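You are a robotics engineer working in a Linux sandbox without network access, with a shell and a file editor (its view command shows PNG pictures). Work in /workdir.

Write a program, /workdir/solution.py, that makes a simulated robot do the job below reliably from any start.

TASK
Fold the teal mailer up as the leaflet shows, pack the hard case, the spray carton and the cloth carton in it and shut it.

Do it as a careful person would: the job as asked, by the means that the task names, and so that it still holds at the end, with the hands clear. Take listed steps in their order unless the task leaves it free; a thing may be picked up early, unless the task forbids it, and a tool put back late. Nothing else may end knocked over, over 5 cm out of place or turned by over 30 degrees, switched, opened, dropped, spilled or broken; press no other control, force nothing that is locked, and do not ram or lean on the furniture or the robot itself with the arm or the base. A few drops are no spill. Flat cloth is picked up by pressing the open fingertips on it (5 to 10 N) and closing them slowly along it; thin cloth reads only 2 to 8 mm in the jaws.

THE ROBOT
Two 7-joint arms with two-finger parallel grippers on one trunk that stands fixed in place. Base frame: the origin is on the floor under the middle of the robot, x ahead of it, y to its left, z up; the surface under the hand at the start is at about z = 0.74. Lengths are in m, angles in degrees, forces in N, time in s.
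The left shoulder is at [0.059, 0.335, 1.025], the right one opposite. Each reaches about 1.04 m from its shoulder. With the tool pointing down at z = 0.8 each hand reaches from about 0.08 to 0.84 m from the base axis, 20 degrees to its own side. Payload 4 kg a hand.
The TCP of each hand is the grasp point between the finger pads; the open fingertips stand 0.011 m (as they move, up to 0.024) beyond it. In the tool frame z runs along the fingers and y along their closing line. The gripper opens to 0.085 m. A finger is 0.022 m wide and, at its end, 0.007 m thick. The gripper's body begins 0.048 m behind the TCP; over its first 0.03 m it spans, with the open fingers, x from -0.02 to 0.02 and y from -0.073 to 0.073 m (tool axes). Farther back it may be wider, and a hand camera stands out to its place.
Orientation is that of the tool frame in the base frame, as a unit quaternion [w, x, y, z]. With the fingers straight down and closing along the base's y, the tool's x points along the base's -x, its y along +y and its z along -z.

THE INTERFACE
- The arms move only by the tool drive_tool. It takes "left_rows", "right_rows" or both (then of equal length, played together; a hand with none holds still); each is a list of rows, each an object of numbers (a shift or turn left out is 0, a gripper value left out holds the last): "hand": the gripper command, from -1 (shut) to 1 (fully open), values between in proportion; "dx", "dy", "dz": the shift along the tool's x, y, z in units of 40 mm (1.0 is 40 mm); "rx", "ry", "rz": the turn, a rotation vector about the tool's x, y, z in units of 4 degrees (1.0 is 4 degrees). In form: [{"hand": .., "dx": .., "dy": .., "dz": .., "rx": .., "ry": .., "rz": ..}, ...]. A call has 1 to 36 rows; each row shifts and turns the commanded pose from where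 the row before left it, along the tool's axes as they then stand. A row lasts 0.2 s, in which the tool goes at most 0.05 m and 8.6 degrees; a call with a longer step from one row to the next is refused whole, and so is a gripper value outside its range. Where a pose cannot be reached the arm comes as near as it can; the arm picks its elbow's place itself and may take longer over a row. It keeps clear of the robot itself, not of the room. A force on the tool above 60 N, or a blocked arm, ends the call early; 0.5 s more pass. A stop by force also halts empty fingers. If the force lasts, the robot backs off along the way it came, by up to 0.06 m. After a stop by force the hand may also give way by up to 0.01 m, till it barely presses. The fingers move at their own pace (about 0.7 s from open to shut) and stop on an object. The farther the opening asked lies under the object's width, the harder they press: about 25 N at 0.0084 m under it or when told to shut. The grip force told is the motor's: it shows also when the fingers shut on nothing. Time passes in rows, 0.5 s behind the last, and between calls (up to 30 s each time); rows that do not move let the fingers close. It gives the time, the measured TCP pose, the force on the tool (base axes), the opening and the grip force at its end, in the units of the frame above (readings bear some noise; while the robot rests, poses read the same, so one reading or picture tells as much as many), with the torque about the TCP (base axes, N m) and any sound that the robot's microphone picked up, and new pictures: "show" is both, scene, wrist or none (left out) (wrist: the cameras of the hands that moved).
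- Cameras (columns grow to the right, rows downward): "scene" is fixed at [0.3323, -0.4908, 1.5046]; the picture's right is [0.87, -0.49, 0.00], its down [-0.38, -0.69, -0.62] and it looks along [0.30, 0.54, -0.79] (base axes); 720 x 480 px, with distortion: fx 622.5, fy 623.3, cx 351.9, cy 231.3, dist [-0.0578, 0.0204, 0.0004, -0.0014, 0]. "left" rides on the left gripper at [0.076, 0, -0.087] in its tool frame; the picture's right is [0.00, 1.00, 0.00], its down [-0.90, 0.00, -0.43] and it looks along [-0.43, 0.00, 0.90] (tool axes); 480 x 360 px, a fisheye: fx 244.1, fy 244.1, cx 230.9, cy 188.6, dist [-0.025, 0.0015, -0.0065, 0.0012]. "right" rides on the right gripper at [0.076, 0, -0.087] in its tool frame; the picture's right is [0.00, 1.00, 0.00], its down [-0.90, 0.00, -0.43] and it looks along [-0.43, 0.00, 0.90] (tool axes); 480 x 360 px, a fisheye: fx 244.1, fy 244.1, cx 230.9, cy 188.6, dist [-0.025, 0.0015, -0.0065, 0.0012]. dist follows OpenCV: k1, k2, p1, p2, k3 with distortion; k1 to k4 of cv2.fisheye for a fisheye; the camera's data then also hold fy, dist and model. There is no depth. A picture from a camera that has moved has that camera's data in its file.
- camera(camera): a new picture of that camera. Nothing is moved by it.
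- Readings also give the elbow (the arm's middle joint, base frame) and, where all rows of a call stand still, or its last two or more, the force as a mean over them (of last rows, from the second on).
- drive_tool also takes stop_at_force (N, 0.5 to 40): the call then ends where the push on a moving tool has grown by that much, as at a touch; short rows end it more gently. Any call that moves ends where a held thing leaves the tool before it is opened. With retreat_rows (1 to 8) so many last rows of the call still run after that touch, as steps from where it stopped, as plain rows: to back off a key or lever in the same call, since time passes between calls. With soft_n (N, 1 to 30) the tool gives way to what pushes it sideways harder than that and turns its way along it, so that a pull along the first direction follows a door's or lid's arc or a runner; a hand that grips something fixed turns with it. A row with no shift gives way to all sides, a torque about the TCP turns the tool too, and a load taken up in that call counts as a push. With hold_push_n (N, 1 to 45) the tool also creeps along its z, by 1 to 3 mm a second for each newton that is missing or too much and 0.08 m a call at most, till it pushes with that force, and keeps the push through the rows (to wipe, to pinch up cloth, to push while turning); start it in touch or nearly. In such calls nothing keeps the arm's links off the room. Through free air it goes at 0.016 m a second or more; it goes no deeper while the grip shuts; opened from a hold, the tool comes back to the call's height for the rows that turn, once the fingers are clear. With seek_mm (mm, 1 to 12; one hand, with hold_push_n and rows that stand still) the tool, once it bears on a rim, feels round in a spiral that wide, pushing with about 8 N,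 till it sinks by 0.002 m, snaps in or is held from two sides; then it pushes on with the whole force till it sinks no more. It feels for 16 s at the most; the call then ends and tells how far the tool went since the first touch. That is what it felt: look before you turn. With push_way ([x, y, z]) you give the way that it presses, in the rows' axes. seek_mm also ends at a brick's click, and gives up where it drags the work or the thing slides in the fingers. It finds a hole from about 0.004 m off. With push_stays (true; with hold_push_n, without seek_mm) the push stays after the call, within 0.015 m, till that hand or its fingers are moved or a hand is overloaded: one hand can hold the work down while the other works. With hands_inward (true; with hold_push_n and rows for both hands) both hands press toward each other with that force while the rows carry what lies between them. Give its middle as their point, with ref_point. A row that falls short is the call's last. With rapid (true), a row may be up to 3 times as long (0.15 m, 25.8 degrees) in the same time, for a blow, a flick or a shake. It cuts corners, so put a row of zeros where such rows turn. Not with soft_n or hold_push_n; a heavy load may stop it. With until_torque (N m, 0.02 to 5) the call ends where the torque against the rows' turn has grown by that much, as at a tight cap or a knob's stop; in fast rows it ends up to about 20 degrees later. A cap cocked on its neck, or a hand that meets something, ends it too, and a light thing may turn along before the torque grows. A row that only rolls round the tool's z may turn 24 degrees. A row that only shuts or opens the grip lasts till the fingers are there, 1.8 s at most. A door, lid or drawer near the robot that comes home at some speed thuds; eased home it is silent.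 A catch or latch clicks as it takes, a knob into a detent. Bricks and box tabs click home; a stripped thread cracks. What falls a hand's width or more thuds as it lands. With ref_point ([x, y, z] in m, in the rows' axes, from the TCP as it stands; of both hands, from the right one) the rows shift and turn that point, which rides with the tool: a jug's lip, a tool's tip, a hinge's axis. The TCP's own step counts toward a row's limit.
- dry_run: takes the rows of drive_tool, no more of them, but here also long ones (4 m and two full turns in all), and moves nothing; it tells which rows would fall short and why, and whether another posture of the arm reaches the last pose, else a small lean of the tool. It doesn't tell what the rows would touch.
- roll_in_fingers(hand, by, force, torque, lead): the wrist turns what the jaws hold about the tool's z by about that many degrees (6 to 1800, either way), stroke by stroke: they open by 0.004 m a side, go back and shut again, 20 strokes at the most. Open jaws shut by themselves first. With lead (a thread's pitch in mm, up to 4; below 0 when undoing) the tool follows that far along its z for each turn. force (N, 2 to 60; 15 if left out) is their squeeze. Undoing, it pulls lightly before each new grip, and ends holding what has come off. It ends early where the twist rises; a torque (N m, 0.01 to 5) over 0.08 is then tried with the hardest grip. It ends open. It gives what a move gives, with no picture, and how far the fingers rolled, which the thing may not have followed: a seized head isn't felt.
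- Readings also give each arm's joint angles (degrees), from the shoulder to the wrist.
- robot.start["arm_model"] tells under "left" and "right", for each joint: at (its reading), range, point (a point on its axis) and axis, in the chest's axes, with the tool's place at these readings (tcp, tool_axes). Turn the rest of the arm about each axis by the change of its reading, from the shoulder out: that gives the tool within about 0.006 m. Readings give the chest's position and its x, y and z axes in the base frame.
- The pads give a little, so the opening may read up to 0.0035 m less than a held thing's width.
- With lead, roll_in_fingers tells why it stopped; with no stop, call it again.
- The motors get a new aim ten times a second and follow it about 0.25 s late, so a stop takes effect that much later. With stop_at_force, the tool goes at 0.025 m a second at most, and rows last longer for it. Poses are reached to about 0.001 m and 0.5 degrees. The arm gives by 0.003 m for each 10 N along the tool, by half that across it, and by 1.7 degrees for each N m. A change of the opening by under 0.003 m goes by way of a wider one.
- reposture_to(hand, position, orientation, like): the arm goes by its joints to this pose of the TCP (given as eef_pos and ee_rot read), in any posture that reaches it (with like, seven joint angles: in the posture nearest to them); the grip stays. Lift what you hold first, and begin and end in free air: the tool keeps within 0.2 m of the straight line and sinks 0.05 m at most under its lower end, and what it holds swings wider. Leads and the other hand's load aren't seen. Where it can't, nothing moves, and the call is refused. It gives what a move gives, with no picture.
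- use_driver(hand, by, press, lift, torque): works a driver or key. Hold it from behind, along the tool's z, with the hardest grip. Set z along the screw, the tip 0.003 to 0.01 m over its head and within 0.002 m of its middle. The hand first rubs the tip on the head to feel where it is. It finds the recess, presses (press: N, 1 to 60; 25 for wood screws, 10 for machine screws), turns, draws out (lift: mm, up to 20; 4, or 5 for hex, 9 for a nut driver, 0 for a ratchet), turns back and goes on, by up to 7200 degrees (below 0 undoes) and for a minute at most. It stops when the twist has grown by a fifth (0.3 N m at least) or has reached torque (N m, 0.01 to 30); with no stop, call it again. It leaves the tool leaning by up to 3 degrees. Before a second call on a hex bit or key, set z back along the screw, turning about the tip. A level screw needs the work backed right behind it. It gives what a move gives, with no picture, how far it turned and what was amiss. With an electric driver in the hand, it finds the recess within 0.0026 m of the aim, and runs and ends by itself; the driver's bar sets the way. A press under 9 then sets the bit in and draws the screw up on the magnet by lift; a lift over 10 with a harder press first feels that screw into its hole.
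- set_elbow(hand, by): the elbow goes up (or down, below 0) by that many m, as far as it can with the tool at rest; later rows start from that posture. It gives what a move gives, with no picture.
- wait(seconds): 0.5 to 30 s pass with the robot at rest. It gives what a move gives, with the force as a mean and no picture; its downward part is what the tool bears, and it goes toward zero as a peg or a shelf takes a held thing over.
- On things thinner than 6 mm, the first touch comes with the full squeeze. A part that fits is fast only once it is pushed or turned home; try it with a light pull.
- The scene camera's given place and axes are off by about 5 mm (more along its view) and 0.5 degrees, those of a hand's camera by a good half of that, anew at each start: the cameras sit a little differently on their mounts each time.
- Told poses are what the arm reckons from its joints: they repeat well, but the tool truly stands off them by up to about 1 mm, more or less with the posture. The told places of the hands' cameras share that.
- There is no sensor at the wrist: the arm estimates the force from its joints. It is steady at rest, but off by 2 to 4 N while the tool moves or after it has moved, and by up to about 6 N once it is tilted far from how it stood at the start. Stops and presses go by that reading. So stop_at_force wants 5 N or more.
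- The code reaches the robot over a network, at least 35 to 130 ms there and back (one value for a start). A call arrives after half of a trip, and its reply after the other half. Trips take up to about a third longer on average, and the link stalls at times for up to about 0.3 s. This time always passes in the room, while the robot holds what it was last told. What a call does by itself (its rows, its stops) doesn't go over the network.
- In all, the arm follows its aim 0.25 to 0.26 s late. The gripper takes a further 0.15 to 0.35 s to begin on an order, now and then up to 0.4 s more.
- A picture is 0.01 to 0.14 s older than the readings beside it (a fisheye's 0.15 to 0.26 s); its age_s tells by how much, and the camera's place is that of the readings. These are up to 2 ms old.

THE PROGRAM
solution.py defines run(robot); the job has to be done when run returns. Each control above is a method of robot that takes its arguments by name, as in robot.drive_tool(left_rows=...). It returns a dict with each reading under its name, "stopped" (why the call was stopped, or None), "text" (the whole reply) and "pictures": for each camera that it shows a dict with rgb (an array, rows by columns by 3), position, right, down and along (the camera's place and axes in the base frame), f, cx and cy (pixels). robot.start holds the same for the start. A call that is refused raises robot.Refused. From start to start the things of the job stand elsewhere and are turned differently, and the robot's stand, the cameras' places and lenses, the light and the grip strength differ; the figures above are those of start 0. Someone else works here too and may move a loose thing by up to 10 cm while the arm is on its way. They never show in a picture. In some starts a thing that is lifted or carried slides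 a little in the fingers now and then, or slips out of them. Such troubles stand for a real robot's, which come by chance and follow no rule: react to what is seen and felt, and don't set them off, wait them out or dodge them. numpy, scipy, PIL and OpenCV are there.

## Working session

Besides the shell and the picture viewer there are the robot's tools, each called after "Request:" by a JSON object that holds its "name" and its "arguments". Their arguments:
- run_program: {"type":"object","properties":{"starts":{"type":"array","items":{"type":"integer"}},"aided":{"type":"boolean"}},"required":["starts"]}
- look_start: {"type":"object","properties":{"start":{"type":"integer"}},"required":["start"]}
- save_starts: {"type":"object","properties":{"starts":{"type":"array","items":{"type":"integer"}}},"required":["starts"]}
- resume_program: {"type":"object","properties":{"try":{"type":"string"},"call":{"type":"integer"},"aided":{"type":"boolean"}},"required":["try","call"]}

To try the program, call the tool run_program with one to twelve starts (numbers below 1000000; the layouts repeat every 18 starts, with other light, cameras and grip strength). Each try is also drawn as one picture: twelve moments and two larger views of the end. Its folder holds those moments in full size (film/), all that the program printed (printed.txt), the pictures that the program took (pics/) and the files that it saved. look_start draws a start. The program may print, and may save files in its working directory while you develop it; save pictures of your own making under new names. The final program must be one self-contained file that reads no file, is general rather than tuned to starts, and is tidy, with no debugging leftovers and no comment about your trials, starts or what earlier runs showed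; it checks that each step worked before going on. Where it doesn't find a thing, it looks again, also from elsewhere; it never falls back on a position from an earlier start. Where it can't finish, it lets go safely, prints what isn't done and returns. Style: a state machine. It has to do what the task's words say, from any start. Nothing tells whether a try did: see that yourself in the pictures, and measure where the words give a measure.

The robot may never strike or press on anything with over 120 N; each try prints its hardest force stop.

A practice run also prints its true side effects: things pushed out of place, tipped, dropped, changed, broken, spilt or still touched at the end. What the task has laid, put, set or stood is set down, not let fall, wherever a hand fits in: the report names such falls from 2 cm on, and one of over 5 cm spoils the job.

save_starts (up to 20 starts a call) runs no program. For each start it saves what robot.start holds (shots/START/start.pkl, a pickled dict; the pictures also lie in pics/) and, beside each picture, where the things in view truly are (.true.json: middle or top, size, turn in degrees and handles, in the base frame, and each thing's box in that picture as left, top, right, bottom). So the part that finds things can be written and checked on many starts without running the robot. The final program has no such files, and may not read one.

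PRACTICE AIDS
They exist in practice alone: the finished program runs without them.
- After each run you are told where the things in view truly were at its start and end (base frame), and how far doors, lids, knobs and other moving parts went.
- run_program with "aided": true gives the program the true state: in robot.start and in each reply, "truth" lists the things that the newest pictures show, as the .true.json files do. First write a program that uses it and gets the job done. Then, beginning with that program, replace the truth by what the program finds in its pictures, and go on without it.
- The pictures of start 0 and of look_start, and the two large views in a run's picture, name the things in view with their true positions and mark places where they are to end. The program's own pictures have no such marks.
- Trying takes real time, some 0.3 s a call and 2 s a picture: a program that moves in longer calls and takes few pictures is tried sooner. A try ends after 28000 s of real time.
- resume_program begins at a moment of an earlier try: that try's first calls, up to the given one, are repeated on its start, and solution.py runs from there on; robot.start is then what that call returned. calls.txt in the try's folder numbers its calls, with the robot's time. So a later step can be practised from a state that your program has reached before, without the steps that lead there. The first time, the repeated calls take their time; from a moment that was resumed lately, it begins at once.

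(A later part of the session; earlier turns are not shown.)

```bash
cd /workdir && cat src/p3_moves.py | head -420
```

```text
# ---------------------------------------------------------------- the work place

GRID = np.stack(np.meshgrid(np.arange(150.0, 950, 5), np.arange(-600.0, 700, 5), [TABLE], indexing="ij"), -1)[:, :, 0]
OVERHANG = 42.0

# Where the hands go to look: u (toward their own sides), v, w and attitude.
OVERVIEW = (230, 0, 320, attitude(180)), (190, -30, 320, attitude(90, 15, -90))
FROM_CORNER = 170, -122, 260, attitude(90, 34, -90)
FROM_FRONT = 140, -200, 250, attitude(90, 24, -90)
FROM_ABOVE = 205, -40, 260, attitude(90, 20, -90)


def footprint(name, pose, margin=0.0):
    return (np.abs(Frame(*pose).local(GRID)) <= np.divide(ITEMS[name].size, 2) + margin).all(-1)


def distance_to(cells):
    return 5 * ndimage.distance_transform_edt(~cells)


class Bench:
    """What is known of the table, the mailer and the things, and the looks that keep it true."""

    def __init__(self, robot):
        self.arms = Arms(robot)
        self.mounts = {hand: np.zeros(6) for hand in HANDS}
        self.shape = dict.fromkeys(PANELS, 0.0)
        self.items, self.views = {}, []
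        self.edge = self.middle = self.room = self.holder = None

    @property
    def pose(self):
        return np.array([self.shape[key] for key in POSE])

    @property
    def packing_place(self):
        return np.array([max(455, self.edge + 75), min(0, self.middle - 55)])

    def frame(self, hand="right"):
        """The mailer's frame, mirrored so that u points to that hand's side."""
        return Frame(*self.pose, SIDE[hand])

    def snap(self, aims):
        """Takes the hands to these aims and returns what their cameras see there."""
        arms = self.arms
        arms.move({hand: [aim, PAUSE] for hand, aim in aims.items()}, show="wrist")
        poses = {hand: arms.measured(hand) for hand in HANDS}
        return [View(hand, arms.reply["pictures"][hand], poses, self.mounts[hand]) for hand in aims]

    def tour(self, x, y, stations):
        """What the free hands' cameras see from these stations round that spot."""
        views = []
        for *uvw, R in stations:
            aims = {hand: Frame(x, y, -90, SIDE[hand]).aim(uvw, R) for hand in HANDS if hand != self.holder}
            for hand, aim in aims.items():
                posture = self.arms.plan(hand, aim)[1]
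                if posture:
                    self.arms.change_posture(hand, aim, posture)
            views += self.snap(aims)
        return views

    def overview(self, attempt):
        """Views of the whole table, from another place at each attempt."""
        shift = (0, 40, -40)[attempt % 3]
        return self.tour(500 + shift, 50 - abs(shift), OVERVIEW)

    def look(self, sought=(), lost=False):
        """Looks at the mailer with the free hands and brings its shape up to date."""
        x, y = np.clip(self.pose[:2], [450, self.middle - 120], [560, self.middle + 30])
        self.views = self.tour(x, y, [FROM_CORNER] if self.holder else [FROM_FRONT, FROM_ABOVE])
        shape, quality = find_shape(self.views, self.shape, dict(sought), lost)
        shape, quality = self.compare(shape, quality, dict(sought), lost)  #D
        if quality < 0.4:
            raise Setback("the mailer does not look as it should")
        self.shape = shape

    def unmoved(self, *hands):
        """Whether these hands' cameras see the mailer where it was."""
        shape, quality = fit(self.snap(dict.fromkeys(hands, PAUSE)), self.shape, NEAR)
        print("unmoved q%.2f" % quality, np.round([shape[k] - self.shape[k] for k in POSE], 1))  #D
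        return quality > 0.35 and np.all(np.abs([shape[key] for key in POSE] - self.pose) < (6, 6, 3))

    def spot_items(self, views, names=ITEMS):
        """Notes where on the table these things are seen. Tells whether all of them are."""
        found = {name: find_item(views, name, (self.edge, self.edge + 450), (self.middle - 500, self.middle + 440))
                 for name in names}
        self.items.update({name: pose for name, pose in found.items() if pose is not None})
        return all(pose is not None for pose in found.values())

    def packed(self, name):
        """The thing's u, v and turn in the box at the last look, if it is seen there."""
        x, y, yaw = self.pose
        pose = find_item(self.views[-2:], name, (x - 45, x + 46), (y - 78, y + 79), in_box=True)
        if pose is None:
            return None
        self.items[name] = pose
        return np.array([*self.frame().local((*pose[:2], TABLE))[:2], wrap(pose[2] - yaw, 180)])

    def find_table(self, views):
        self.edge = find_edge(views, np.arange(150, 550), np.arange(-400, 450, 5), 0) + 1.5
        left_edge = find_edge(views, self.edge + np.arange(10, 450, 5), np.arange(400, 700), 1)
        self.middle, self.arms.wall = left_edge - 439, left_edge + 20

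    def map_room(self, views):
        """Notes how far each spot of the table is from whatever is no part of the job."""
        x, y = GRID[..., 0], GRID[..., 1]
        bare, _ = plan_view(views, lambda view: np.maximum(view.bare, view.tint[MAILER]), x[:, 0], y[0], 0)
        free = np.any([bare > 0.5, x < self.edge + 10, *(footprint(*item, 25) for item in self.items.items())], 0)
        self.room = distance_to(ndimage.binary_opening(~free, np.ones((3, 3))) | (y > self.middle + 415))

    def route(self):
        """Poses that take the flat blank to the table's edge, turning it where there is room for that."""
        here = self.pose
        poses = [here, (self.edge + 119 - OVERHANG, self.middle, here[2] + wrap(-90 - here[2]))]
        if abs(poses[1][2] - here[2]) > 8:
            x, y = np.clip(470, self.edge + 130, self.edge + 205), self.middle - 20
            yaws = here[2], *span(here[2], poses[1][2], 4)
            poses[1:1] = [(x + 42 * sin(yaw), y - 42 * cos(yaw), yaw) for yaw in yaws]
        return np.array(poses)

    def work_area(self):
        """The cells that the blank will sweep, those that the folding needs, and those near the open lid."""
        route, x, y = self.route(), GRID[..., 0], GRID[..., 1] - self.middle
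        poses = [pose for a, b in zip(route, route[1:])
                 for pose in np.linspace(a, b, 2 + int(np.linalg.norm(b - a) / 12))]
        swept = np.any([panel_at(Frame(*pose).local(GRID)) >= 0 for pose in poses], 0)
        folding = (y < 245) & ((x < 600) & (y > -332) | (np.abs(x - 505) < 25) & (y > -375))
        lid = (np.abs(GRID[..., :2] - self.packing_place) < (115, 92)).all(-1)
        return (distance_to(swept) < 14) | folding | (distance_to(lid) < 85)

    def parking(self, hand, name, area):
        """The nearest free place for the thing outside that area."""
        yaw = 0 if ITEMS[name].lengthwise else 90
        extent = np.abs(turn(EZ, yaw) @ ITEMS[name].size)[:2] + 24
        blocked = ndimage.maximum_filter(area | (GRID[..., 0] < self.edge + 5), (extent / 5).astype(int))
        away = {other: np.linalg.norm(GRID[..., :2] - pose[:2], axis=-1) for other, pose in self.items.items()}
        reach = np.linalg.norm((GRID - shoulder(hand))[..., :2], axis=-1)
        free = np.all([~blocked, self.room > 62, reach > 275, reach < 660, GRID[..., 0] < self.edge + 360,
                       *(away[other] > 100 for other in away if other != name)], 0)
        if not free.any():
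            raise Setback("there is no free place for the " + name)
        return (*GRID[free][np.argmin(away[name][free]), :2], yaw)


# ---------------------------------------------------------------- folding

TIP_CORNERS = np.array([(x, s * y, z) for x in (-11, 11) for s in (-1, 1) for y, z in ((7, 0), (15, -8))], float)


def on_face(frame, spot, outward, R, pace=SLOW):
    """The aim at which the shut fingers' foremost corner touches a face at that spot."""
    corners = TIP_CORNERS @ R.T
    return frame.aim(np.asarray(spot) - corners[np.argmin(corners @ outward)], R, pace=pace)


def wall_face(end, angle, u, r):
    """A spot on the outside of the front (end -1) or back (end 1) wall, and the outward direction there."""
    outward = np.array([0, end * sin(angle), -cos(angle)])
    return np.array([u, end * (56.5 + r * cos(angle)), 1.5 + r * sin(angle)]) + 1.5 * outward, outward


def side_spot(angle, r=130.0):
    """A spot r from the floor on the outside of the side, with the outer wall at this angle."""
    return np.array([103.2, 0, 1.5]) + turn(EY, -angle) @ [r, 0, -1.5]


def lid_spot(angle, r, off=0.0):
    """A spot r from the lid's crease and `off` outside its middle plane, with the lid folded by this angle."""
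    return np.array([0, 56.5 - r * sin(angle) + off * cos(angle), 64.5 + r * cos(angle) + off * sin(angle)])


class Folder(Bench):
    """The moves that fold the mailer."""

    def cage(self, route):
        """For each hand, the inside corner of the blank and the attitude that suit this route best."""
        def best(hand, sign):
            options = []
            for camera in range(0, 360, 90):
                R = attitude(camera)
                corner = sign * ([153.8, 57.9, 0] + np.abs(R @ [11, 7.5, 0]))
                aims = [Frame(*pose).aim(corner, R) for pose in (*route[::6], route[-1])]
                cost, posture = self.arms.plan(hand, *aims)
                backward, overhang = np.max([(-aim.R[0, 0], self.edge - aim.p[0]) for aim in aims], axis=0)
                options.append((cost + 30 * bool(posture) + 20 * backward + max(0, overhang), corner, R))
            return min(options, key=lambda option: option[0])
        middle, pairs = (route[0, 2] + route[-1, 2]) / 2, []
        for sign in np.array([[1, 1, 0], [1, -1, 0]]):
            leftward = sin(middle + bearing(sign * [158, 69, 0]))
            if abs(leftward) > 0.38:
                grips = {hand: best(hand, -SIDE[hand] * np.sign(leftward) * sign) for hand in HANDS}
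                pairs.append((sum(grip[0] for grip in grips.values()) - 400 * abs(leftward), grips))
        return {hand: grip[1:] for hand, grip in min(pairs, key=lambda pair: pair[0])[1].items()}

    def slide(self, route):
        """Cages the flat blank by two opposite inside corners and takes it through these poses.

        Tells whether the blank still lay where the route begins.
        """
        def on_table(pose, spot, R, pace):
            # A fingertip that does not bear on the table climbs on to the card.
            aim = Frame(*pose).aim(spot, R)
            return offset(aim, np.interp(aim.p[0] - self.edge, [-2, 8], [0, -2.5]) * EZ, pace)
        paths = {}
        for hand, (corner, R) in self.cage(route).items():
            beside = corner + np.sign(corner) * [10, 12, 0]
            # The last turn is made the way that takes up the cage's slack.
            poses = [*route[1:-1], *(route[-1] + angle * np.sign(corner[0] * corner[1]) * EZ for angle in (5, -0.5))]
            carry = [on_table(pose, corner, R, SLOW) for pose in poses]
            down, up = on_table(route[0], beside, R, CREEP), on_table(route[-1], beside, R, CREEP)
            paths[hand] = [offset(down, 15 * EZ), down, PAUSE, on_table(route[0], corner, R, CREEP), *carry,
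                           PAUSE, PAUSE, up, offset(up, 130 * EZ)]
            self.arms.repose(hand, offset(down, 90 * EZ), *carry[::6], carry[-1])
        if not self.unmoved(*HANDS):
            return False
        self.arms.move(paths)
        self.shape.update(zip(POSE, (*route[-1, :2], wrap(route[-1, 2]))))
        return True

    def press(self, hand, u, v, lean, gap=0.0, toward=0.0):
        """Aims that pin the card at (u, v), counted toward that hand's side, to the table."""
        frame, R = self.frame(hand), attitude(0, lean, toward)
        return [frame.aim((u, v, w), R, gap, pace, at=(11, 0)) for w, pace in ((70, FAST), (12, BRISK), (-11, CREEP))]

    def lift_off(self, hand, by=80.0):
        return [self.arms.shifted(hand, 20 * EZ, pace=SLOW), self.arms.shifted(hand, by * EZ)]

    def raise_back(self):
        """Tips the blank over the table's edge to get a finger under the tuck flap, and creases the back wall."""
        arms, left, right = self.arms, self.frame("left"), self.frame("right")
        depth = 0.36 * (self.edge + 109 - self.pose[0]) - 2
        tip = [left.aim((-25, -116, w), attitude(0), pace=pace) for w, pace in ((120, FAST), (10, BRISK), (-depth, 3))]
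        hold = self.press("left", 40, -28, 10)

        def under(angle, depth=25.0):
            R = attitude(90 + angle, np.interp(angle, [20, 70], [70, 50]))
            return right.aim(wall_face(1, angle, 85, 197)[0] + R @ [0, 0, depth], R, 85.0, BRISK, at=(0, 42.5))
        beside, sweep = under(18, -20), [under(angle) for angle in span(18, 95, 7)]
        arms.repose("right", offset(beside, 50 * EZ), *sweep[::3])
        arms.repose("left", tip[0], *hold)
        arms.move({"left": tip[1:], "right": [beside]})
        self.note("tipped", "right")  #D
        arms.go("right", under(18))
        arms.go("left", tip[1]._replace(pace=3), *hold)
        self.note("held", "right")  #D
        arms.go("right", *sweep, *[PAUSE] * 8, *sweep[:2:-1], under(38), under(38, -25))
        self.note("back free", "left")  #D
        arms.go("left", *self.lift_off("left"))

    def set_back(self):
        """Folds the back wall far over, so that it springs back to upright."""
        arms, right = self.arms, self.frame("right")
        lift, push = attitude(180, 45), attitude(180, 20)

        def under(angle, u=67.0):
            spot = wall_face(1, angle, u, 203)[0] + [0, 13 * sin(angle), -18 - 15 * cos(angle)]
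            return right.aim(spot, lift, pace=BRISK)

        def over(angle, pace=SLOW):
            return on_face(right, *wall_face(1, angle, -40, 56), push, pace)
        leaning = [on_face(right, *wall_face(1, angle, 67, 195), lift, BRISK) for angle in span(84, 124, 7)]
        hold = self.press("left", 205, 0, 10, 85.0)
        arms.repose("left", offset(hold[0], 60 * EZ), *hold)
        arms.repose("right", offset(under(30, 170), 70 * EZ), under(30, 115), under(84), over(130), over(160))
        arms.move({"left": hold, "right": [under(30, 115), under(30)]})
        arms.go("right", *map(under, span(30, 84, 7)), *leaning)
        arms.go("right", over(128, BRISK), over(143), over(170, 3))
        arms.wait(6)
        arms.go("right", over(177, 3))
        arms.wait(12)
        self.note("back deep", "left")  #D
        arms.go("right", over(150), over(130), *leaning[::-1], under(80), under(70))
        arms.go("right", arms.shifted("right", right.axes @ [130, 0, 0]))
        arms.go("left", *self.lift_off("left"))

    def front_grip(self, hand, angle, gap, pace=SLOW):
        """The aim at which that hand has the front wall, standing at this angle, between its pads."""
        R = turn(EX, 90 - angle) @ attitude(90 + 90 * SIDE[hand], np.interp(angle, [55, 90], [0, 18]))
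        spot, outward = wall_face(-1, angle, 52, 37)
        return self.frame(hand).aim(spot - 1.5 * outward, R, gap, pace)

    def raise_front(self):
        """Lifts the overhanging front wall and keeps hold of it."""
        arms, left, right = self.arms, self.frame("left"), self.frame("right")
        R = attitude(180, 37, -90)

        def under(angle, depth=12.0, below=0.0):
            return right.aim(wall_face(-1, angle, 52, 62.5)[0] + R @ [0, -below, depth], R, 30.0, SLOW, at=(0, -15))
        start = under(0, 12, 5)
        beside = offset(start, right.axes @ [0, -12, 0], BRISK)
        path = [right.aim((52, -135, 70), attitude(180, 15, -90), 30.0), offset(beside, 35 * EZ, BRISK),
                beside, start, *map(under, span(0, 53, 6)), under(53, 25.5)]
        upright = [self.front_grip("right", angle, 0.0) for angle in span(53, 90, 8)]
        hold = self.press("left", 55, 0, 25, toward=40)
        arms.repose("right", right.aim((110, -125, 150), attitude(180)), *path, *upright)
        arms.repose("left", offset(hold[0], 60 * EZ), *hold)
        arms.go("left", *hold)
        arms.go("right", *path[:3], PAUSE, *path[3:])
        arms.go("right", self.front_grip("right", 53, 0.0, 3), PAUSE, PAUSE)
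        self.note("pinched", "right")  #D
        arms.go("left", hold[1]._replace(pace=SLOW), hold[0], left.aim((150, 60, 190), attitude(0)))
        self.check_grip("right")
        arms.go("right", *upright)

    def check_grip(self, hand):
        if not 1.5 < self.arms.measured(hand).gap < 7:
            raise Setback("the %s hand has no hold of the card" % hand)

    def grip_front(self, hand):
        """Pinches the front wall and holds it upright; the other hand lets go of it."""
        arms, frame, other = self.arms, self.frame(hand), self.holder
        angle = 90 if other else min(self.shape["front wall"], 90)
        grasp = self.front_grip(hand, angle, 0.0, CREEP)
        loose = self.front_grip(hand, min(angle, 81), np.interp(angle, [60, 85], [55, 35]))
        before = offset(loose, frame.axes @ [45, -10, 60] if other else -50 * loose.R[:, 2])
        upright = [self.front_grip(hand, step, 0.0) for step in span(angle, 90, 8)]
        above = frame.aim((120, -95, 150), attitude(90 + 90 * SIDE[hand], 10), loose.gap)
        arms.repose(hand, above, before, grasp, *upright)
        arms.go(hand, before, loose, PAUSE, grasp, *[PAUSE] * 4)
        self.check_grip(hand)
        if other:
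            arms.go(other, arms.shifted(other, 6 * EZ), Aim(gap=35.0), *self.lift_off(other, 70),
                    arms.shifted(other, frame.axes @ [-110, 0, 70], 0.0))
        arms.go(hand, *upright, PAUSE)
        self.holder, self.shape["front wall"] = hand, 90.0

    def release_front(self, angle):
        """Eases the front wall out to where it will rest, and lets go of it."""
        hand, self.holder, self.shape["front wall"] = self.holder, None, angle
        loose = self.front_grip(hand, angle, 40.0)
        self.arms.go(hand, *[self.front_grip(hand, step, 0.0) for step in span(90, angle, 8)], Aim(gap=40.0),
                     offset(loose, -40 * loose.R[:, 2], BRISK),
                     self.frame(hand).aim((170, -45, 190), attitude(90 + 90 * SIDE[hand], 15)))

    def carry(self, x, y):
        """Takes the held mailer to another place and pins it to the table there."""
        arms, hand = self.arms, self.holder
        held = self.frame().local(arms.aim[hand].p)
        self.shape.update(x=x, y=y, yaw=-90.0)
        grip = self.front_grip(hand, 90, 0.0)
        grip = grip._replace(p=np.r_[self.frame().point(held)[:2], grip.p[2]])
        arms.go(hand, Aim(np.r_[arms.aim[hand].p[:2], grip.p[2] + 15], pace=SLOW), offset(grip, 15 * EZ, BRISK))
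        self.check_grip(hand)
        arms.go(hand, grip, offset(grip, -6 * EZ, CREEP))

    def fold_flap(self, hand, end, hinge, height, reach, first, last):
        """Pushes a flap with an upright crease round and far over, so that it springs back to square."""
        arms, frame = self.arms, self.frame(hand)

        def behind(angle, out=0.0, up=0.0, pace=SLOW):
            outward, r = np.array([sin(angle), end * cos(angle), 0]), reach + out
            spot = np.array([hinge + r * cos(angle), end * (56.5 - r * sin(angle)), height + up]) + 1.5 * outward
            toward = np.interp(angle, [-40, 0, 150], [25, 0, -45] if end > 0 else [0, 0, 20])
            return on_face(frame, spot, outward, attitude(toward, 40 if end > 0 else 30, toward), pace)
        above, sweep = behind(first, 8, 50, FAST), [behind(angle) for angle in span(first, last, 18)]
        clear = frame.aim((200, 0, height + 72), attitude(0, 30))
        arms.repose(hand, clear, above, *sweep[::3], sweep[-1])
        arms.go(hand, offset(above, frame.axes @ [70, 0, 0]), above, behind(first), *sweep)
        arms.wait(8)
        self.note("flap held", hand, OTHER[hand])  #D
        arms.go(hand, *map(behind, span(last, 60, 18)), behind(60, 8, 62, BRISK), clear)
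        self.note("flap free", hand, OTHER[hand])  #D

    def raise_side(self, hand):
        """Gets a finger under the side's free end and creases the outer wall."""
        arms, frame, holder = self.arms, self.frame(hand), OTHER[hand]

        def under(angle, depth=12.0, pace=SLOW):
            R = attitude(90, 90 - np.clip(angle, 55, 80))
            return frame.aim(side_spot(angle) + R @ [0, 0, depth], R, 30.0, pace, at=(0, 15))
        beside = offset(under(7), frame.axes @ [18, 0, 0], BRISK)
        up = [under(angle) for angle in span(9, 88, 5)]
        back = [*[under(angle, pace=BRISK) for angle in span(88, 35, 10)], under(35, -25, BRISK)]
        arms.repose(hand, offset(beside, frame.axes @ [-20, 0, 110]), beside, *up, *back)
        arms.go(hand, offset(beside, 40 * EZ, BRISK), beside)
        down = arms.aim[holder]
        arms.go(holder, arms.shifted(holder, 35 * EZ, pace=CREEP))
        arms.go(hand, under(7))
        arms.move({hand: [under(9)], holder: [down._replace(pace=CREEP)]})
        arms.go(hand, *up, *back, offset(back[-1], 30 * EZ))
        self.note("side raised", hand, holder)  #D

    def square_back(self, hand, angle):
        """Brings the back wall up to this angle, by a light push on the lid's wing."""
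        frame, R = self.frame(hand), attitude(90, 30)
        path = [frame.aim((u, v, 130), R, 0.0, pace, at=(-11, 0)) for u, v, pace in
                ((200, 100, FAST), (122, 100, BRISK), (122, 72, SLOW), (122, 58 + 128 * cos(angle), 3))]
        self.arms.repose(hand, *path)
        self.arms.go(hand, *path[1:], PAUSE, *path[-2::-1])
        self.note("squared", hand, OTHER[hand])  #D

    def astride(self, hand, gap, w, lean=0, pace=CREEP):
        """The aim with one finger outside the upright side wall, the other inside, and their tips at height w."""
        R = turn(EY, lean) @ attitude(90, 33, -90)
        return self.frame(hand).aim([104.7 - gap * cos(lean), 3, w], R, gap, pace, at=(-11, -gap / 2))

    def roll_side(self, hand):
        """Aims that stand the side up and roll its inner wall over the ears."""
        frame, R = self.frame(hand), turn(EY, 20) @ attitude(90, 33, -90)

        def at_rim(angle, off=0.0):
            return frame.aim(side_spot(angle) + R @ [0, off, 16], R, 60.0, BRISK, at=(0, -43))

        def over(angle):
            spot = [103.2 - 52 * sin(angle), 0, 64.5 + 52 * cos(angle) + 1.5 * sin(angle)]
            return frame.aim(spot, R, 60.0, SLOW, at=(-11, -30 - 9 * cos(angle)))
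        return [at_rim(33, 5), *map(at_rim, span(33, 80, 7)), *map(over, [0, *span(0, 90, 12)])]

    def cradle_side(self, hand):
        """Aims that stand a side up again that has been rolled and has sprung open."""
        def under(angle):
            R, gap = turn(EY, 74 - 0.6 * angle) @ attitude(90, 33, -90), np.interp(angle, [60, 90], [85, 60])
            return self.frame(hand).aim(side_spot(angle, 46), R, gap, SLOW, at=(-11, gap / 2))
        return [under(angle) for angle in span(30, 90, 10)]

    def latch(self, hand, up):
        """After the aims `up`, squeezes the side and eases it till its tabs drop in. Tells whether they clicked."""
        arms, frame, astride = self.arms, self.frame(hand), partial(self.astride, hand)
```

```bash
cd /workdir && sed -n 420,640p src/p3_moves.py
```

```text
        arms, frame, astride = self.arms, self.frame(hand), partial(self.astride, hand)
        down = [astride(52, 55, 15), astride(46, 42, 8), astride(38, 36, 4), astride(32, 22), astride(32, 12)]
        home = astride(10.5, 12)
        away = [Aim(gap=32.0), astride(32, 36, pace=SLOW), astride(32, 74, pace=BRISK),
                frame.aim((190, -40, 130), attitude(90, 10, -90), 32.0)]
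        arms.repose(hand, offset(up[0], -60 * up[0].R[:, 2] * [0, 1, 1]), *up, *down, *away, offset(away[-1], 140 * EZ))
        arms.go(hand, *up)
        self.note("up", hand, OTHER[hand])  #D
        arms.go(hand, *down, *[PAUSE] * 8)
        self.note("down", hand)  #D
        clicks = arms.heard.count("click")
        arms.go(hand, astride(22, 12), astride(16, 12), home._replace(gap=5.0), PAUSE,
                *[Aim(gap=gap) for gap in span(5, 13, 1)], PAUSE)
        for depth in (13, 10, 16):
            self.note("squeezed", hand)  #D
            # The palm bears on the side while the fingers slide its tabs over the slots, then drives them home.
            arms.go(hand, Aim(gap=9.8), PAUSE, arms.shifted(hand, -depth * EZ, pace=3), *[PAUSE] * 3,
                    Aim(gap=6.5), *[PAUSE] * 4, Aim(gap=2.5), *[PAUSE] * 4,
                    Aim(gap=8.6), arms.shifted(hand, -20 * EZ, pace=3), *[PAUSE] * 6)
            self.note("pecked", hand)  #D
            arms.go(hand, home._replace(gap=None), Aim(gap=14.0))
            if arms.heard.count("click") > clicks:
                break
        arms.go(hand, *away)
        return arms.heard.count("click") > clicks

    def crease_lid(self):
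        """Takes the tuck flap and bends it forward and the lid back, out of the way for packing."""
        arms, right = self.arms, self.frame("right")

        def grip(share, gap=0.0, pace=SLOW):
            lid, flap = -70 * share, 55 * share
            spot = lid_spot(lid, 109.6) + 24 * np.array([0, -sin(flap), cos(flap)]) + 22 * EX
            return right.aim(spot, turn(EX, flap) @ attitude(180, 14), gap, pace)
        sweep, start = [grip(share) for share in span(0, 1, 0.1)], grip(0, 60.0, BRISK)
        arms.repose("right", offset(start, right.axes @ [60, 0, 70]), start, *sweep[::3])
        arms.go("right", offset(start, 55 * EZ), start, PAUSE, grip(0, pace=3), *[PAUSE] * 4)
        self.note("tuck pinched", "right")  #D
        arms.go("right", *sweep, *[PAUSE] * 5)
        self.note("tuck bent", "right", "scene")  #D
        loose = grip(0.56, 60.0)
        arms.go("right", *map(grip, span(1, 0.56, 0.1)), Aim(gap=60.0), offset(loose, -55 * loose.R[:, 2], BRISK))
        self.note("tuck free", "right", "scene")  #D
        arms.go("right", right.aim((200, 0, 230), attitude(180)))


# ---------------------------------------------------------------- packing

class Packer(Folder):
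    """The moves that carry the things and shut the box."""

    def steady(self, hand):
        """Pins the box by the top of that hand's side wall, clear of the opening."""
        frame, R = self.frame(hand), attitude(0, 25)
        path = [frame.aim((u, -5, w), R, 0.0, pace, at=(-11, 0))
                for u, w, pace in ((150, 150, FAST), (99, 90, BRISK), (99, 76, SLOW), (99, 62, CREEP))]
        self.arms.repose(hand, *path)
        self.arms.go(hand, *path[1:], PAUSE)

    def unsteady(self, hand):
        self.arms.go(hand, *self.lift_off(hand, 30), self.frame(hand).aim((220, 0, 180), attitude(0, 10)))

    def approach(self, hand, grip):
        """The aims, with open fingers, high over a grip, for a close look before it, and at it."""
        wide = grip._replace(gap=min(85.0, grip.gap + 28))
        hover = offset(wide, [*np.minimum(-45 * grip.R[:2, 0], [45, max(0, self.arms.wall - 100 - grip.p[1])]), 70])
        return raised(hand, hover), hover, wide

    def clearance(self, aims):
        """How near a hand comes to the mailer's standing edges on its way through these aims."""
        rim, least = rim_points(panel_places(self.shape)), np.inf
        for aim in (between(a, b, share) for a, b in zip(aims, aims[1:]) for share in span(0, 1, 0.2)):
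            local = (rim[rim[:, 2] > TABLE + 20] - aim.p) @ aim.R
            for part in hand_parts(aim.gap):
                least = np.linalg.norm(local - np.clip(local, part.min(0), part.max(0)), axis=1).min(initial=least)
        return least

    def grips(self, hand, name, place):
        """The aims that grip the thing where it lies and hold it at the place, the ways round that suit best."""
        item = ITEMS[name]
        width = item.size[0 if item.lengthwise else 1]
        R = attitude(90, 12, -90) if item.lengthwise else attitude(0)

        def ways(x, y, yaw):
            return [Frame(x, y, yaw + half).aim((0, 0, item.size[2] - item.depth), R, width, SLOW) for half in (0, 180)]

        def crowding(aim):
            leftmost = (aim.p + np.concatenate(hand_parts(width)) @ aim.R.T)[:, 1].max()
            i, j = ((aim.p + 80 * aim.R[:, 0] - GRID[0, 0])[:2] / 5).astype(int)
            cramped = hand == "right" and self.room[min(i, len(GRID) - 1), j] < 20
            return 20 * max(0, leftmost + 5 - self.arms.wall) + 150 * cramped

        def cost(pair):
            here, there = pair
            return (self.arms.plan(hand, offset(here, 110 * EZ), here, offset(there, 90 * EZ))[0]
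                    + crowding(here) + crowding(there) + 0.2 * np.linalg.norm(spin(here.R, there.R))
                    + 10 * max(0, 20 - self.clearance(self.approach(hand, here))))
        return min(((here, there) for here in ways(*self.items[name]) for there in ways(*place)[:2 - item.lengthwise]),
                   key=cost)

    def pick(self, hand, name, place, via=()):
        """Has a close look at the thing and grips it.

        Returns the aim that holds it at the place, or None if the mailer stands in the hand's way.
        """
        arms = self.arms
        for _ in range(4):
            here, there = self.grips(hand, name, place)
            high, hover, wide = self.approach(hand, here)
            print("  clearance %.0f" % self.clearance([high, hover, wide]))  #D
            if self.clearance([high, hover, wide]) < 10:
                arms.go(hand, raised(hand, arms.aim[hand]))
                return None
            arms.repose(hand, high, here, *[there._replace(p=p + 110 * EZ) for p in (*via, there.p)], there)
            x, y, yaw = self.items[name]
            arms.go(hand, hover)
            seen = find_item(self.snap({hand: PAUSE}), name, (x - 120, x + 120), (y - 120, y + 120))
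            if seen is None:
                raise Setback("the %s is not where it was" % name)
            self.items[name], twist = seen, wrap(seen[2] - yaw, 180)
            self.tell(name)  #D
            if np.hypot(seen[0] - x, seen[1] - y) < 12 and abs(twist) < 12:
                break
        else:
            raise Setback("the %s does not lie still" % name)
        here = Aim(here.p + [seen[0] - x, seen[1] - y, 0], turn(EZ, twist) @ here.R, wide.gap, CREEP)
        arms.go(hand, offset(here, 60 * EZ), offset(here, 30 * EZ, BRISK))
        if not arms.go(hand, here, stop_at_force=12):
            raise Setback("the fingers met something on their way to the " + name)
        tight = there.gap - 12
        arms.go(hand, Aim(gap=tight), PAUSE)
        if not -8 < arms.measured(hand).gap - there.gap < 3:
            raise Setback("the %s is not in the fingers" % name)
        arms.carrying = hand, here._replace(gap=tight)
        return there._replace(gap=tight)

    def put(self, hand, aim, height, *via):
        """Carries the thing at this height to the aim, turning it from the first point on, and lowers it.

        Returns how far above the aim it came to rest.
        """
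        arms = self.arms
        level = arms.carrying[1].p[2] + height
        arms.go(hand, arms.shifted(hand, 10 * EZ, pace=SLOW),
                *[Aim(np.r_[p[:2], level], pace=BRISK) for p in (arms.aim[hand].p, *via[:1])],
                *[aim._replace(p=np.r_[p[:2], level], pace=FAST) for p in (*via[1:], aim.p)])
        arms.go(hand, aim._replace(pace=CREEP), stop_at_force=8)
        return arms.aim[hand].p[2] - aim.p[2]

    def release_item(self, hand):
        self.arms.carrying = None
        self.arms.go(hand, Aim(gap=self.arms.measured(hand).gap + 4), PAUSE, *self.lift_off(hand, 90))

    def push_back(self, hand):
        """Squares the case up against the back wall, with two fingers."""
        frame, R = self.frame(hand), attitude(90, 3, -90)
        path = [frame.aim((0, v, w), R, 70.0, pace)
                for v, w, pace in ((-45, 110, FAST), (-36, 70, BRISK), (-36, 22, SLOW))]
        push = frame.aim((0, 3, 20), attitude(90, 20, -90), 70.0, CREEP, at=(11, 0))
        self.arms.repose(hand, *path, push)
        self.arms.go(hand, *path[1:], push, PAUSE)
        self.note("pushed", hand)  #D
        self.arms.go(hand, offset(push, frame.axes @ [0, -6, 5], SLOW), offset(push, frame.axes @ [0, -30, 100], BRISK))

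    def drag(self, hand, name, start, by):
        """Drags a thing in the box on from the spot start (u, v), with the fingertips pressed on its top."""
        arms, frame = self.arms, self.frame()
        above = frame.aim((*start, 75), attitude(90 - 90 * SIDE[hand], 8, -90), pace=BRISK)
        clear = offset(above, frame.axes @ [0, -50, 45])
        arms.repose(hand, clear, above)
        arms.go(hand, above)
        arms.go(hand, offset(above, (ITEMS[name].size[2] - 80) * EZ, CREEP), stop_at_force=6)
        self.note("touched", hand)  #D
        end = arms.shifted(hand, frame.axes @ [*by, -4], pace=3)
        arms.go(hand, arms.shifted(hand, -4 * EZ), PAUSE, end, PAUSE, offset(end, 15 * EZ, CREEP),
                offset(end, 60 * EZ, BRISK), clear)

    def close_lid(self):
        """Brings the lid over with one finger, while the other curls the tuck flap in behind the front wall."""
        arms, right = self.arms, self.frame("right")

        def behind(lid, r, lean, gap=85.0, pace=SLOW, beyond=0.0):
            R = turn(EX, -lean) @ attitude(0, 14)
            return right.aim(lid_spot(lid, r, 1.5) + 15 * EX + beyond * R[:, 2], R, gap, pace, at=(11, -gap / 2))

        def curl(lid, flap, r, reach, pace=CREEP):
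            rear = lid_spot(lid, r, 1.5)
            front = lid_spot(lid, 109.6) + lid_spot(lid + flap, reach, 1.5) - lid_spot(0, 0)
            return behind(lid, r, -bearing((rear - front)[1:]), np.linalg.norm(rear - front), pace)

        def hook(lid):
            return behind(lid, 109.6, 18, beyond=16)

        def follow(*aims):
            arms.go("right", *aims, PAUSE)
            self.note("lid", "right")  #D
            if arms.lag("right") > 11:
                raise Setback("the lid does not go down")
        if self.shape["lid"] < 25:
            start = self.shape["lid"] - 16
            sweep = [offset(hook(start), right.axes @ [0, 10, 0], BRISK), *map(hook, span(start, 20, 8))]
        else:
            sweep = []
        sweep += [behind(30, 88, 22), behind(42, 82, 18)]
        arms.repose("right", offset(sweep[0], 100 * EZ), *sweep[::3], curl(66, 108, 72, 28))
        follow(Aim(gap=85.0), *sweep, PAUSE, PAUSE)
        follow(curl(44, 70, 78, 32), curl(46, 90, 75, 30), curl(48, 112, 72, 30), *[PAUSE] * 3)
        follow(curl(58, 112, 72, 29), curl(64, 111, 72, 28), curl(70, 107, 72, 26))
        follow(behind(74, 76, 0, 60.0, CREEP), behind(80, 80, 0, 70.0, CREEP))
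        follow(behind(90, 84, -8, 70.0, CREEP), behind(94, 84, -8, 70.0, 3))

    def square_front(self):
        """Pushes the front wall up against the tuck flap, while the other hand holds the lid down."""
        frame, R = self.frame("left"), attitude(0, 30)
        path = [frame.aim((u, v, w), R, 0.0, pace, at=(0, -7)) for u, v, w, pace in
                ((110, -90, 110, FAST), (60, -85, 56, BRISK), (60, -70, 56, SLOW), (60, -57, 56, 3))]
        self.arms.go("left", *self.lift_off("left", 40), *path)
        self.arms.wait(8)
        self.note("front pushed", "left")  #D
        self.arms.go("left", *path[-2::-1], frame.aim((200, -90, 170), R))
```

```bash
cd /workdir && cat src/p0_core.py
```

```text
"""Folds the teal mailer, packs the three things in it and shuts it.

Lengths are in mm and angles in degrees. The mailer's own frame has its origin on the table under the
middle of the floor panel: u runs to the right, v toward the lid and w up.
"""
import re
from collections import Counter, namedtuple
from functools import partial

import cv2
import numpy as np
from scipy import ndimage
from scipy.spatial.distance import cdist
from scipy.spatial.transform import Rotation

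HANDS = ("left", "right")
SIDE = {"left": -1, "right": 1}
OTHER = {"left": "right", "right": "left"}
EX, EY, EZ = np.eye(3)
TABLE = 740.0
FAST, BRISK, SLOW, CREEP = 45.0, 25.0, 12.0, 5.0  # mm a row


class Setback(Exception):
    """A step did not go as it should."""


# ---------------------------------------------------------------- geometry

def unit(v):
    v = np.asarray(v, float)
    return v / np.linalg.norm(v, axis=-1, keepdims=True)


def sin(a):
    return np.sin(np.radians(a))


def cos(a):
    return np.cos(np.radians(a))


def bearing(v):
    return float(np.degrees(np.arctan2(v[1], v[0])))


def wrap(a, period=360.0):
    return (a + period / 2) % period - period / 2


def turn(axis, angle):
    return Rotation.from_rotvec(unit(axis) * np.radians(angle)).as_matrix()


def span(a, b, step):
    """Values from a (left out) to b, at most a step apart."""
    return np.linspace(a, b, int(np.ceil(abs(b - a) / step - 1e-9)) + 1)[1:]


def attitude(camera, lean=0.0, toward=0.0):
    """Tool axes: fingers down, the camera at one bearing, then the wrist leant toward another."""
    down = turn(EZ, camera) @ np.diag([1.0, -1.0, -1.0])
    return turn([-sin(toward), cos(toward), 0], lean) @ down


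def fingertip(gap):
    """How far the fingertips stand beyond the TCP at this opening."""
    return np.sqrt(57.15 ** 2 - (gap / 2 - 5.5) ** 2) - 32.9


Aim = namedtuple("Aim", "p R gap pace", defaults=(None, None, None, FAST))
PAUSE = Aim()


def spin(R, to):
    return np.degrees(Rotation.from_matrix(R.T @ to).as_rotvec())


def between(aim, end, share):
    part = Rotation.from_rotvec(share * np.radians(spin(aim.R, end.R))).as_matrix()
    return end._replace(p=aim.p + share * (end.p - aim.p), R=aim.R @ part)


def offset(aim, by, pace=FAST):
    return aim._replace(p=aim.p + by, pace=pace)


class Frame:
    """A frame on the table; with mirror = -1 its u axis and all aims in it are mirrored."""

    def __init__(self, x, y, yaw, mirror=1):
        self.origin = np.array([x, y, TABLE])
        self.axes = turn(EZ, yaw) @ np.diag([mirror, 1.0, 1.0])
        self.mirror = mirror

    def point(self, uvw):
        return self.origin + np.asarray(uvw, float) @ self.axes.T

    def local(self, point):
        return (np.asarray(point, float) - self.origin) @ self.axes

    def aim(self, uvw, R, gap=0.0, pace=FAST, at=(0.0, 0.0)):
        """The aim that puts the point `at` (tool x, y) of the fingertips' plane on uvw."""
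        tcp = np.asarray(uvw, float) - R @ [at[0], at[1], fingertip(gap)]
        return Aim(self.point(tcp), self.axes @ R @ np.diag([1.0, self.mirror, 1.0]), gap, pace)


# ---------------------------------------------------------------- arms

LIMBS = (420.7, 314.4, 309.5)
JOINT_COMFORT = np.array([140, 120, 150, 141, 160, 102, 160])
JOINT_EASE = np.array([1, 1.1, 1.45, 1, 0.87, 0.87, 1])  # how readily the arm moves each joint


def shoulder(hand):
    return np.array([60.0, -330.0 * SIDE[hand], 1025.0])


def wrist_reach(hand, aim):
    return aim.p - LIMBS[2] * aim.R[:, 2] - shoulder(hand)


def raised(hand, aim):
    """The aim, lifted if need be to clear all that stands on the table, and drawn in to stay within reach."""
    aim = offset(aim, max(0.0, TABLE + 270 - aim.p[2]) * EZ)
    x, y, z = wrist_reach(hand, aim)
    return offset(aim, min(0.0, np.sqrt(680 ** 2 - z ** 2) - np.hypot(x, y)) * unit([x, y, 0]))


def skeleton(hand, joints):
    """Shoulder, elbow, wrist and TCP, the tool's axes and the joints' axes. Rolls count anticlockwise."""
    points, axes, link = [shoulder(hand)], [], np.eye(3)
    for i, (s, c) in enumerate(zip(sin(joints), cos(joints))):
        axes.append(link[:, 2 - i % 2])
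        link = link @ ([[c, 0, s], [0, 1, 0], [-s, 0, c]] if i % 2 else [[c, -s, 0], [s, c, 0], [0, 0, 1]])
        if i % 2:
            points.append(points[-1] + LIMBS[i // 2] * link[:, 2])
    return np.array(points), link * [-1, -1, 1], np.array(axes)


def joints_for(hand, aim, swivel):
    """Joint angles that reach the aim, with the elbow swung from upright by swivel."""
    reach = wrist_reach(hand, aim)
    length, along = np.linalg.norm(reach), unit(reach)
    c = np.clip((LIMBS[0] ** 2 + length ** 2 - LIMBS[1] ** 2) / (2 * LIMBS[0] * length), -1, 0.999)
    upper = along * c + np.sqrt(1 - c * c) * turn(along, swivel) @ unit(EZ - along * along[2])
    angles, link = [], np.eye(3)
    for limb in (upper, unit(reach - LIMBS[0] * upper), aim.R[:, 2]):
        limb = link.T @ limb
        angles += [bearing(limb), np.degrees(np.arccos(np.clip(limb[2], -1, 1)))]
        link = link @ turn(EZ, angles[-2]) @ turn(EY, angles[-1])
    if abs(angles[0]) + abs(angles[2]) > 180:
        angles[:3] = wrap(angles[0] + 180), -angles[1], wrap(angles[2] + 180)
    return np.array(angles + [bearing(-link.T @ aim.R[:, 0])])


def strains(hand, joints, points, room):
    """These are high near a joint's limit, with rolls in line, or with the elbow low, near the trunk or the wall."""
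    x, y, z = points[1] * [1, -SIDE[hand], 1]
    rolls = np.abs(joints[[2, 4]]) - 90
    excess = np.r_[8 * (np.abs(joints) - JOINT_COMFORT), rolls - 10,
                   6 * (22 - np.hypot(joints[[1, 5, 1]], [*rolls / 2, joints[5]])),
                   0.1 * (1450 - z), 0.4 * (y - 350), 130 - y, 4 * (180 - np.hypot(x + 80, y)),
                   [2, 18] * (points[1, 1] + [125, 100] - room)]
    return np.maximum(excess, 0)


def awkwardness(hand, joints, aims, room, enough=np.inf):
    """The sum of the worst strains as the arm follows the aims, with these joint angles at the first."""
    worst, stretch, aims = 0.0, 0.0, [aim for aim in aims if aim.R is not None]
    for aim in (between(a, b, share) for a, b in zip(aims, aims[1:]) for share in (0.5, 1)):
        reach = np.linalg.norm(wrist_reach(hand, aim))
        stretch = max(stretch, 20 * (255 - reach), 40 * (reach - 722))
        for _ in range(40):
            points, R, axes = skeleton(hand, joints)
            worst = np.maximum(worst, strains(hand, joints, points, room))
            if worst.sum() + stretch > enough:
                return worst.sum() + stretch
            error = np.r_[(aim.p - points[3]) / 1000, cv2.Rodrigues(aim.R @ R.T)[0].ravel()]
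            size = max(np.linalg.norm(error[:3]) / 0.025, np.linalg.norm(error[3:]) / 0.1)
            if size < 0.3:
                break
            jacobian = np.c_[np.cross(axes, points[3] - points[[0, 0, 1, 1, 2, 2, 2]]) / 1000, axes].T
            eased = (jacobian * JOINT_EASE).T
            step = eased @ np.linalg.solve(jacobian @ eased + 1e-5 * np.eye(6), error / max(1, size))
            joints = joints + np.degrees(step)
    return worst.sum() + stretch


def detour(hand, joints, goal, room):
    """The elbow's strain, with the tool's swing, on the way from one posture to another."""
    way = np.linspace(joints, goal, 9)
    points = np.array([skeleton(hand, q)[0] for q in way])
    swing = np.linalg.norm(points[:, 3] - np.linspace(points[0, 3], points[-1, 3], 9), axis=1).max()
    return max(strains(hand, q, p, room)[-4:].sum() for q, p in zip(way[2:], points[2:])) + 0.3 * max(0, swing - 100)


class Arms:
    """Turns lists of aims into rows and keeps track of the commanded poses."""

    def __init__(self, robot):
        self.robot = robot
        self.reply = robot.start
        self.heard = ""
        self.carrying = None
        self.wall = 500.0
        self.aim = {hand: self.measured(hand) for hand in HANDS}

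    def measured(self, hand):
        w, *xyz = self.reply[hand + "_ee_rot"]
        return Aim(1000 * np.array(self.reply[hand + "_eef_pos"]), Rotation.from_quat([*xyz, w]).as_matrix(),
                   1000 * self.reply[hand + "_gripper_width"])

    def lag(self, hand):
        """How far the hand is held back from its aim."""
        return np.linalg.norm(self.measured(hand).p - self.aim[hand].p)

    def shifted(self, hand, by, gap=None, pace=FAST):
        return Aim(self.aim[hand].p + by, None, gap, pace)

    def steps(self, paths):
        """Cuts the paths, whose aims are reached together, into one set of aims for each row."""
        steps, now = [], {hand: self.aim[hand] for hand in paths}
        for i in range(max(map(len, paths.values()))):
            ends = {hand: Aim(*(old if new is None else new for old, new in zip(now[hand], path[i])))
                    if i < len(path) else now[hand] for hand, path in paths.items()}
            count = int(np.ceil(max(max(np.linalg.norm(end.p - now[hand].p) / end.pace, 1,
                                        np.linalg.norm(spin(now[hand].R, end.R)) / 8.4)
                                    for hand, end in ends.items()) - 1e-6))
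            steps += [{hand: between(now[hand], end, (k + 1) / count) for hand, end in ends.items()}
                      for k in range(count)]
            now = ends
        return steps

    def rows(self, hand, aims):
        rows = []
        for last, aim in zip([self.aim[hand]] + aims, aims):
            values = np.r_[(aim.p - last.p) @ last.R / 40, spin(last.R, aim.R) / 4]
            rows.append(dict(zip(("dx", "dy", "dz", "rx", "ry", "rz"), values.round(7).tolist())))
            if aim.gap != last.gap:
                rows[-1]["hand"] = float(np.clip(aim.gap / 42.5 - 1, -1, 1))
        return rows

    def move(self, paths, **options):
        """Drives the hands through their aims. Returns False if an asked-for touch ended the move."""
        steps = self.steps(paths)
        while steps:
            batch, before = steps[:36], dict(self.aim)
            self.reply = self.robot.drive_tool(
                **{hand + "_rows": self.rows(hand, [step[hand] for step in batch]) for hand in batch[0]}, **options)
            self.heard += self.reply["text"]
            stop = self.reply["stopped"] or "".join(re.findall(r".*out of reach.*", self.reply["text"]))
            if not stop:
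                self.aim.update(batch[-1])
                steps = steps[36:]
                continue
            self.aim = {hand: self.measured(hand)._replace(**{} if hand in paths else {"gap": before[hand].gap})
                        for hand in HANDS}
            row = re.search(r"row (\d+)", stop)
            if "left the tool" in stop and row and not self.carrying:
                # Springy card that gives way between the fingers reads like a thing that has left them.
                rest = [{**before, **step} for step in steps[int(row.group(1)) - 1:]]
                steps = self.steps({hand: [step[hand] for step in rest] for hand in HANDS})
            elif "stop_at_force" in options and "left the tool" not in stop:
                return False
            else:
                raise Setback(stop)
        return True

    def go(self, hand, *aims, **options):
        return self.move({hand: aims}, **options)

    def wait(self, seconds):
        self.reply = self.robot.wait(seconds=seconds)
        self.heard += self.reply["text"]

    def plan(self, hand, aim, *later):
        """The strain of following these aims, and the joint angles to change to first, if that lessens it."""
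        signs = np.array([SIDE[hand], 1, -SIDE[hand], 1, -SIDE[hand], 1, -SIDE[hand]])
        joints = signs * self.reply[hand + "_joint angles"]
        # The approach is counted by itself too, so that a strain that comes later anyway does not hide its own.
        least, best = sum(awkwardness(hand, joints, (self.aim[hand], aim, *more), self.wall, 5000)
                          for more in ((), later)) - 50, None
        for swivel in sorted(range(-64, 65, 8), key=abs) if least > 15 else ():
            posture = joints_for(hand, raised(hand, aim), swivel)
            cost = detour(hand, joints, posture, self.wall)
            for more in ((), later):
                cost += awkwardness(hand, posture, (aim, aim, *more), self.wall, least - cost)
            if cost < least:
                least, best = cost, (signs * posture).tolist()
        return least, best

    def change_posture(self, hand, aim, posture):
        """Goes by the joints to this posture, high over the aim."""
        high = raised(hand, aim)._replace(gap=self.aim[hand].gap)
        *xyz, w = Rotation.from_matrix(aim.R).as_quat().tolist()
        self.go(hand, raised(hand, self.aim[hand]))
        try:
            self.reply = self.robot.reposture_to(hand=hand, position=(high.p / 1000).tolist(), orientation=[w, *xyz],
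                                                 like=posture)
        except self.robot.Refused:
            print("REFUSED")  #D
            self.go(hand, high)
        if self.reply["stopped"]:
            self.aim = {hand: self.measured(hand) for hand in HANDS}
            raise Setback(self.reply["stopped"])
        self.aim[hand] = high

    def repose(self, hand, aim, *later):
        """Goes to the aim through free air, checking on the way that the arm's posture suits the later aims."""
        for share in (0.5, 1, None):
            cost, posture = self.plan(hand, aim, *later)
            if cost > 100 or posture: import sys; print("repose", hand, share, round(cost), bool(posture), sys._getframe(1).f_code.co_name)  #D
            if posture:
                self.change_posture(hand, aim, posture)
                self.go(hand, aim)
                break
            if share:
                self.go(hand, between(self.aim[hand], aim, share))
```

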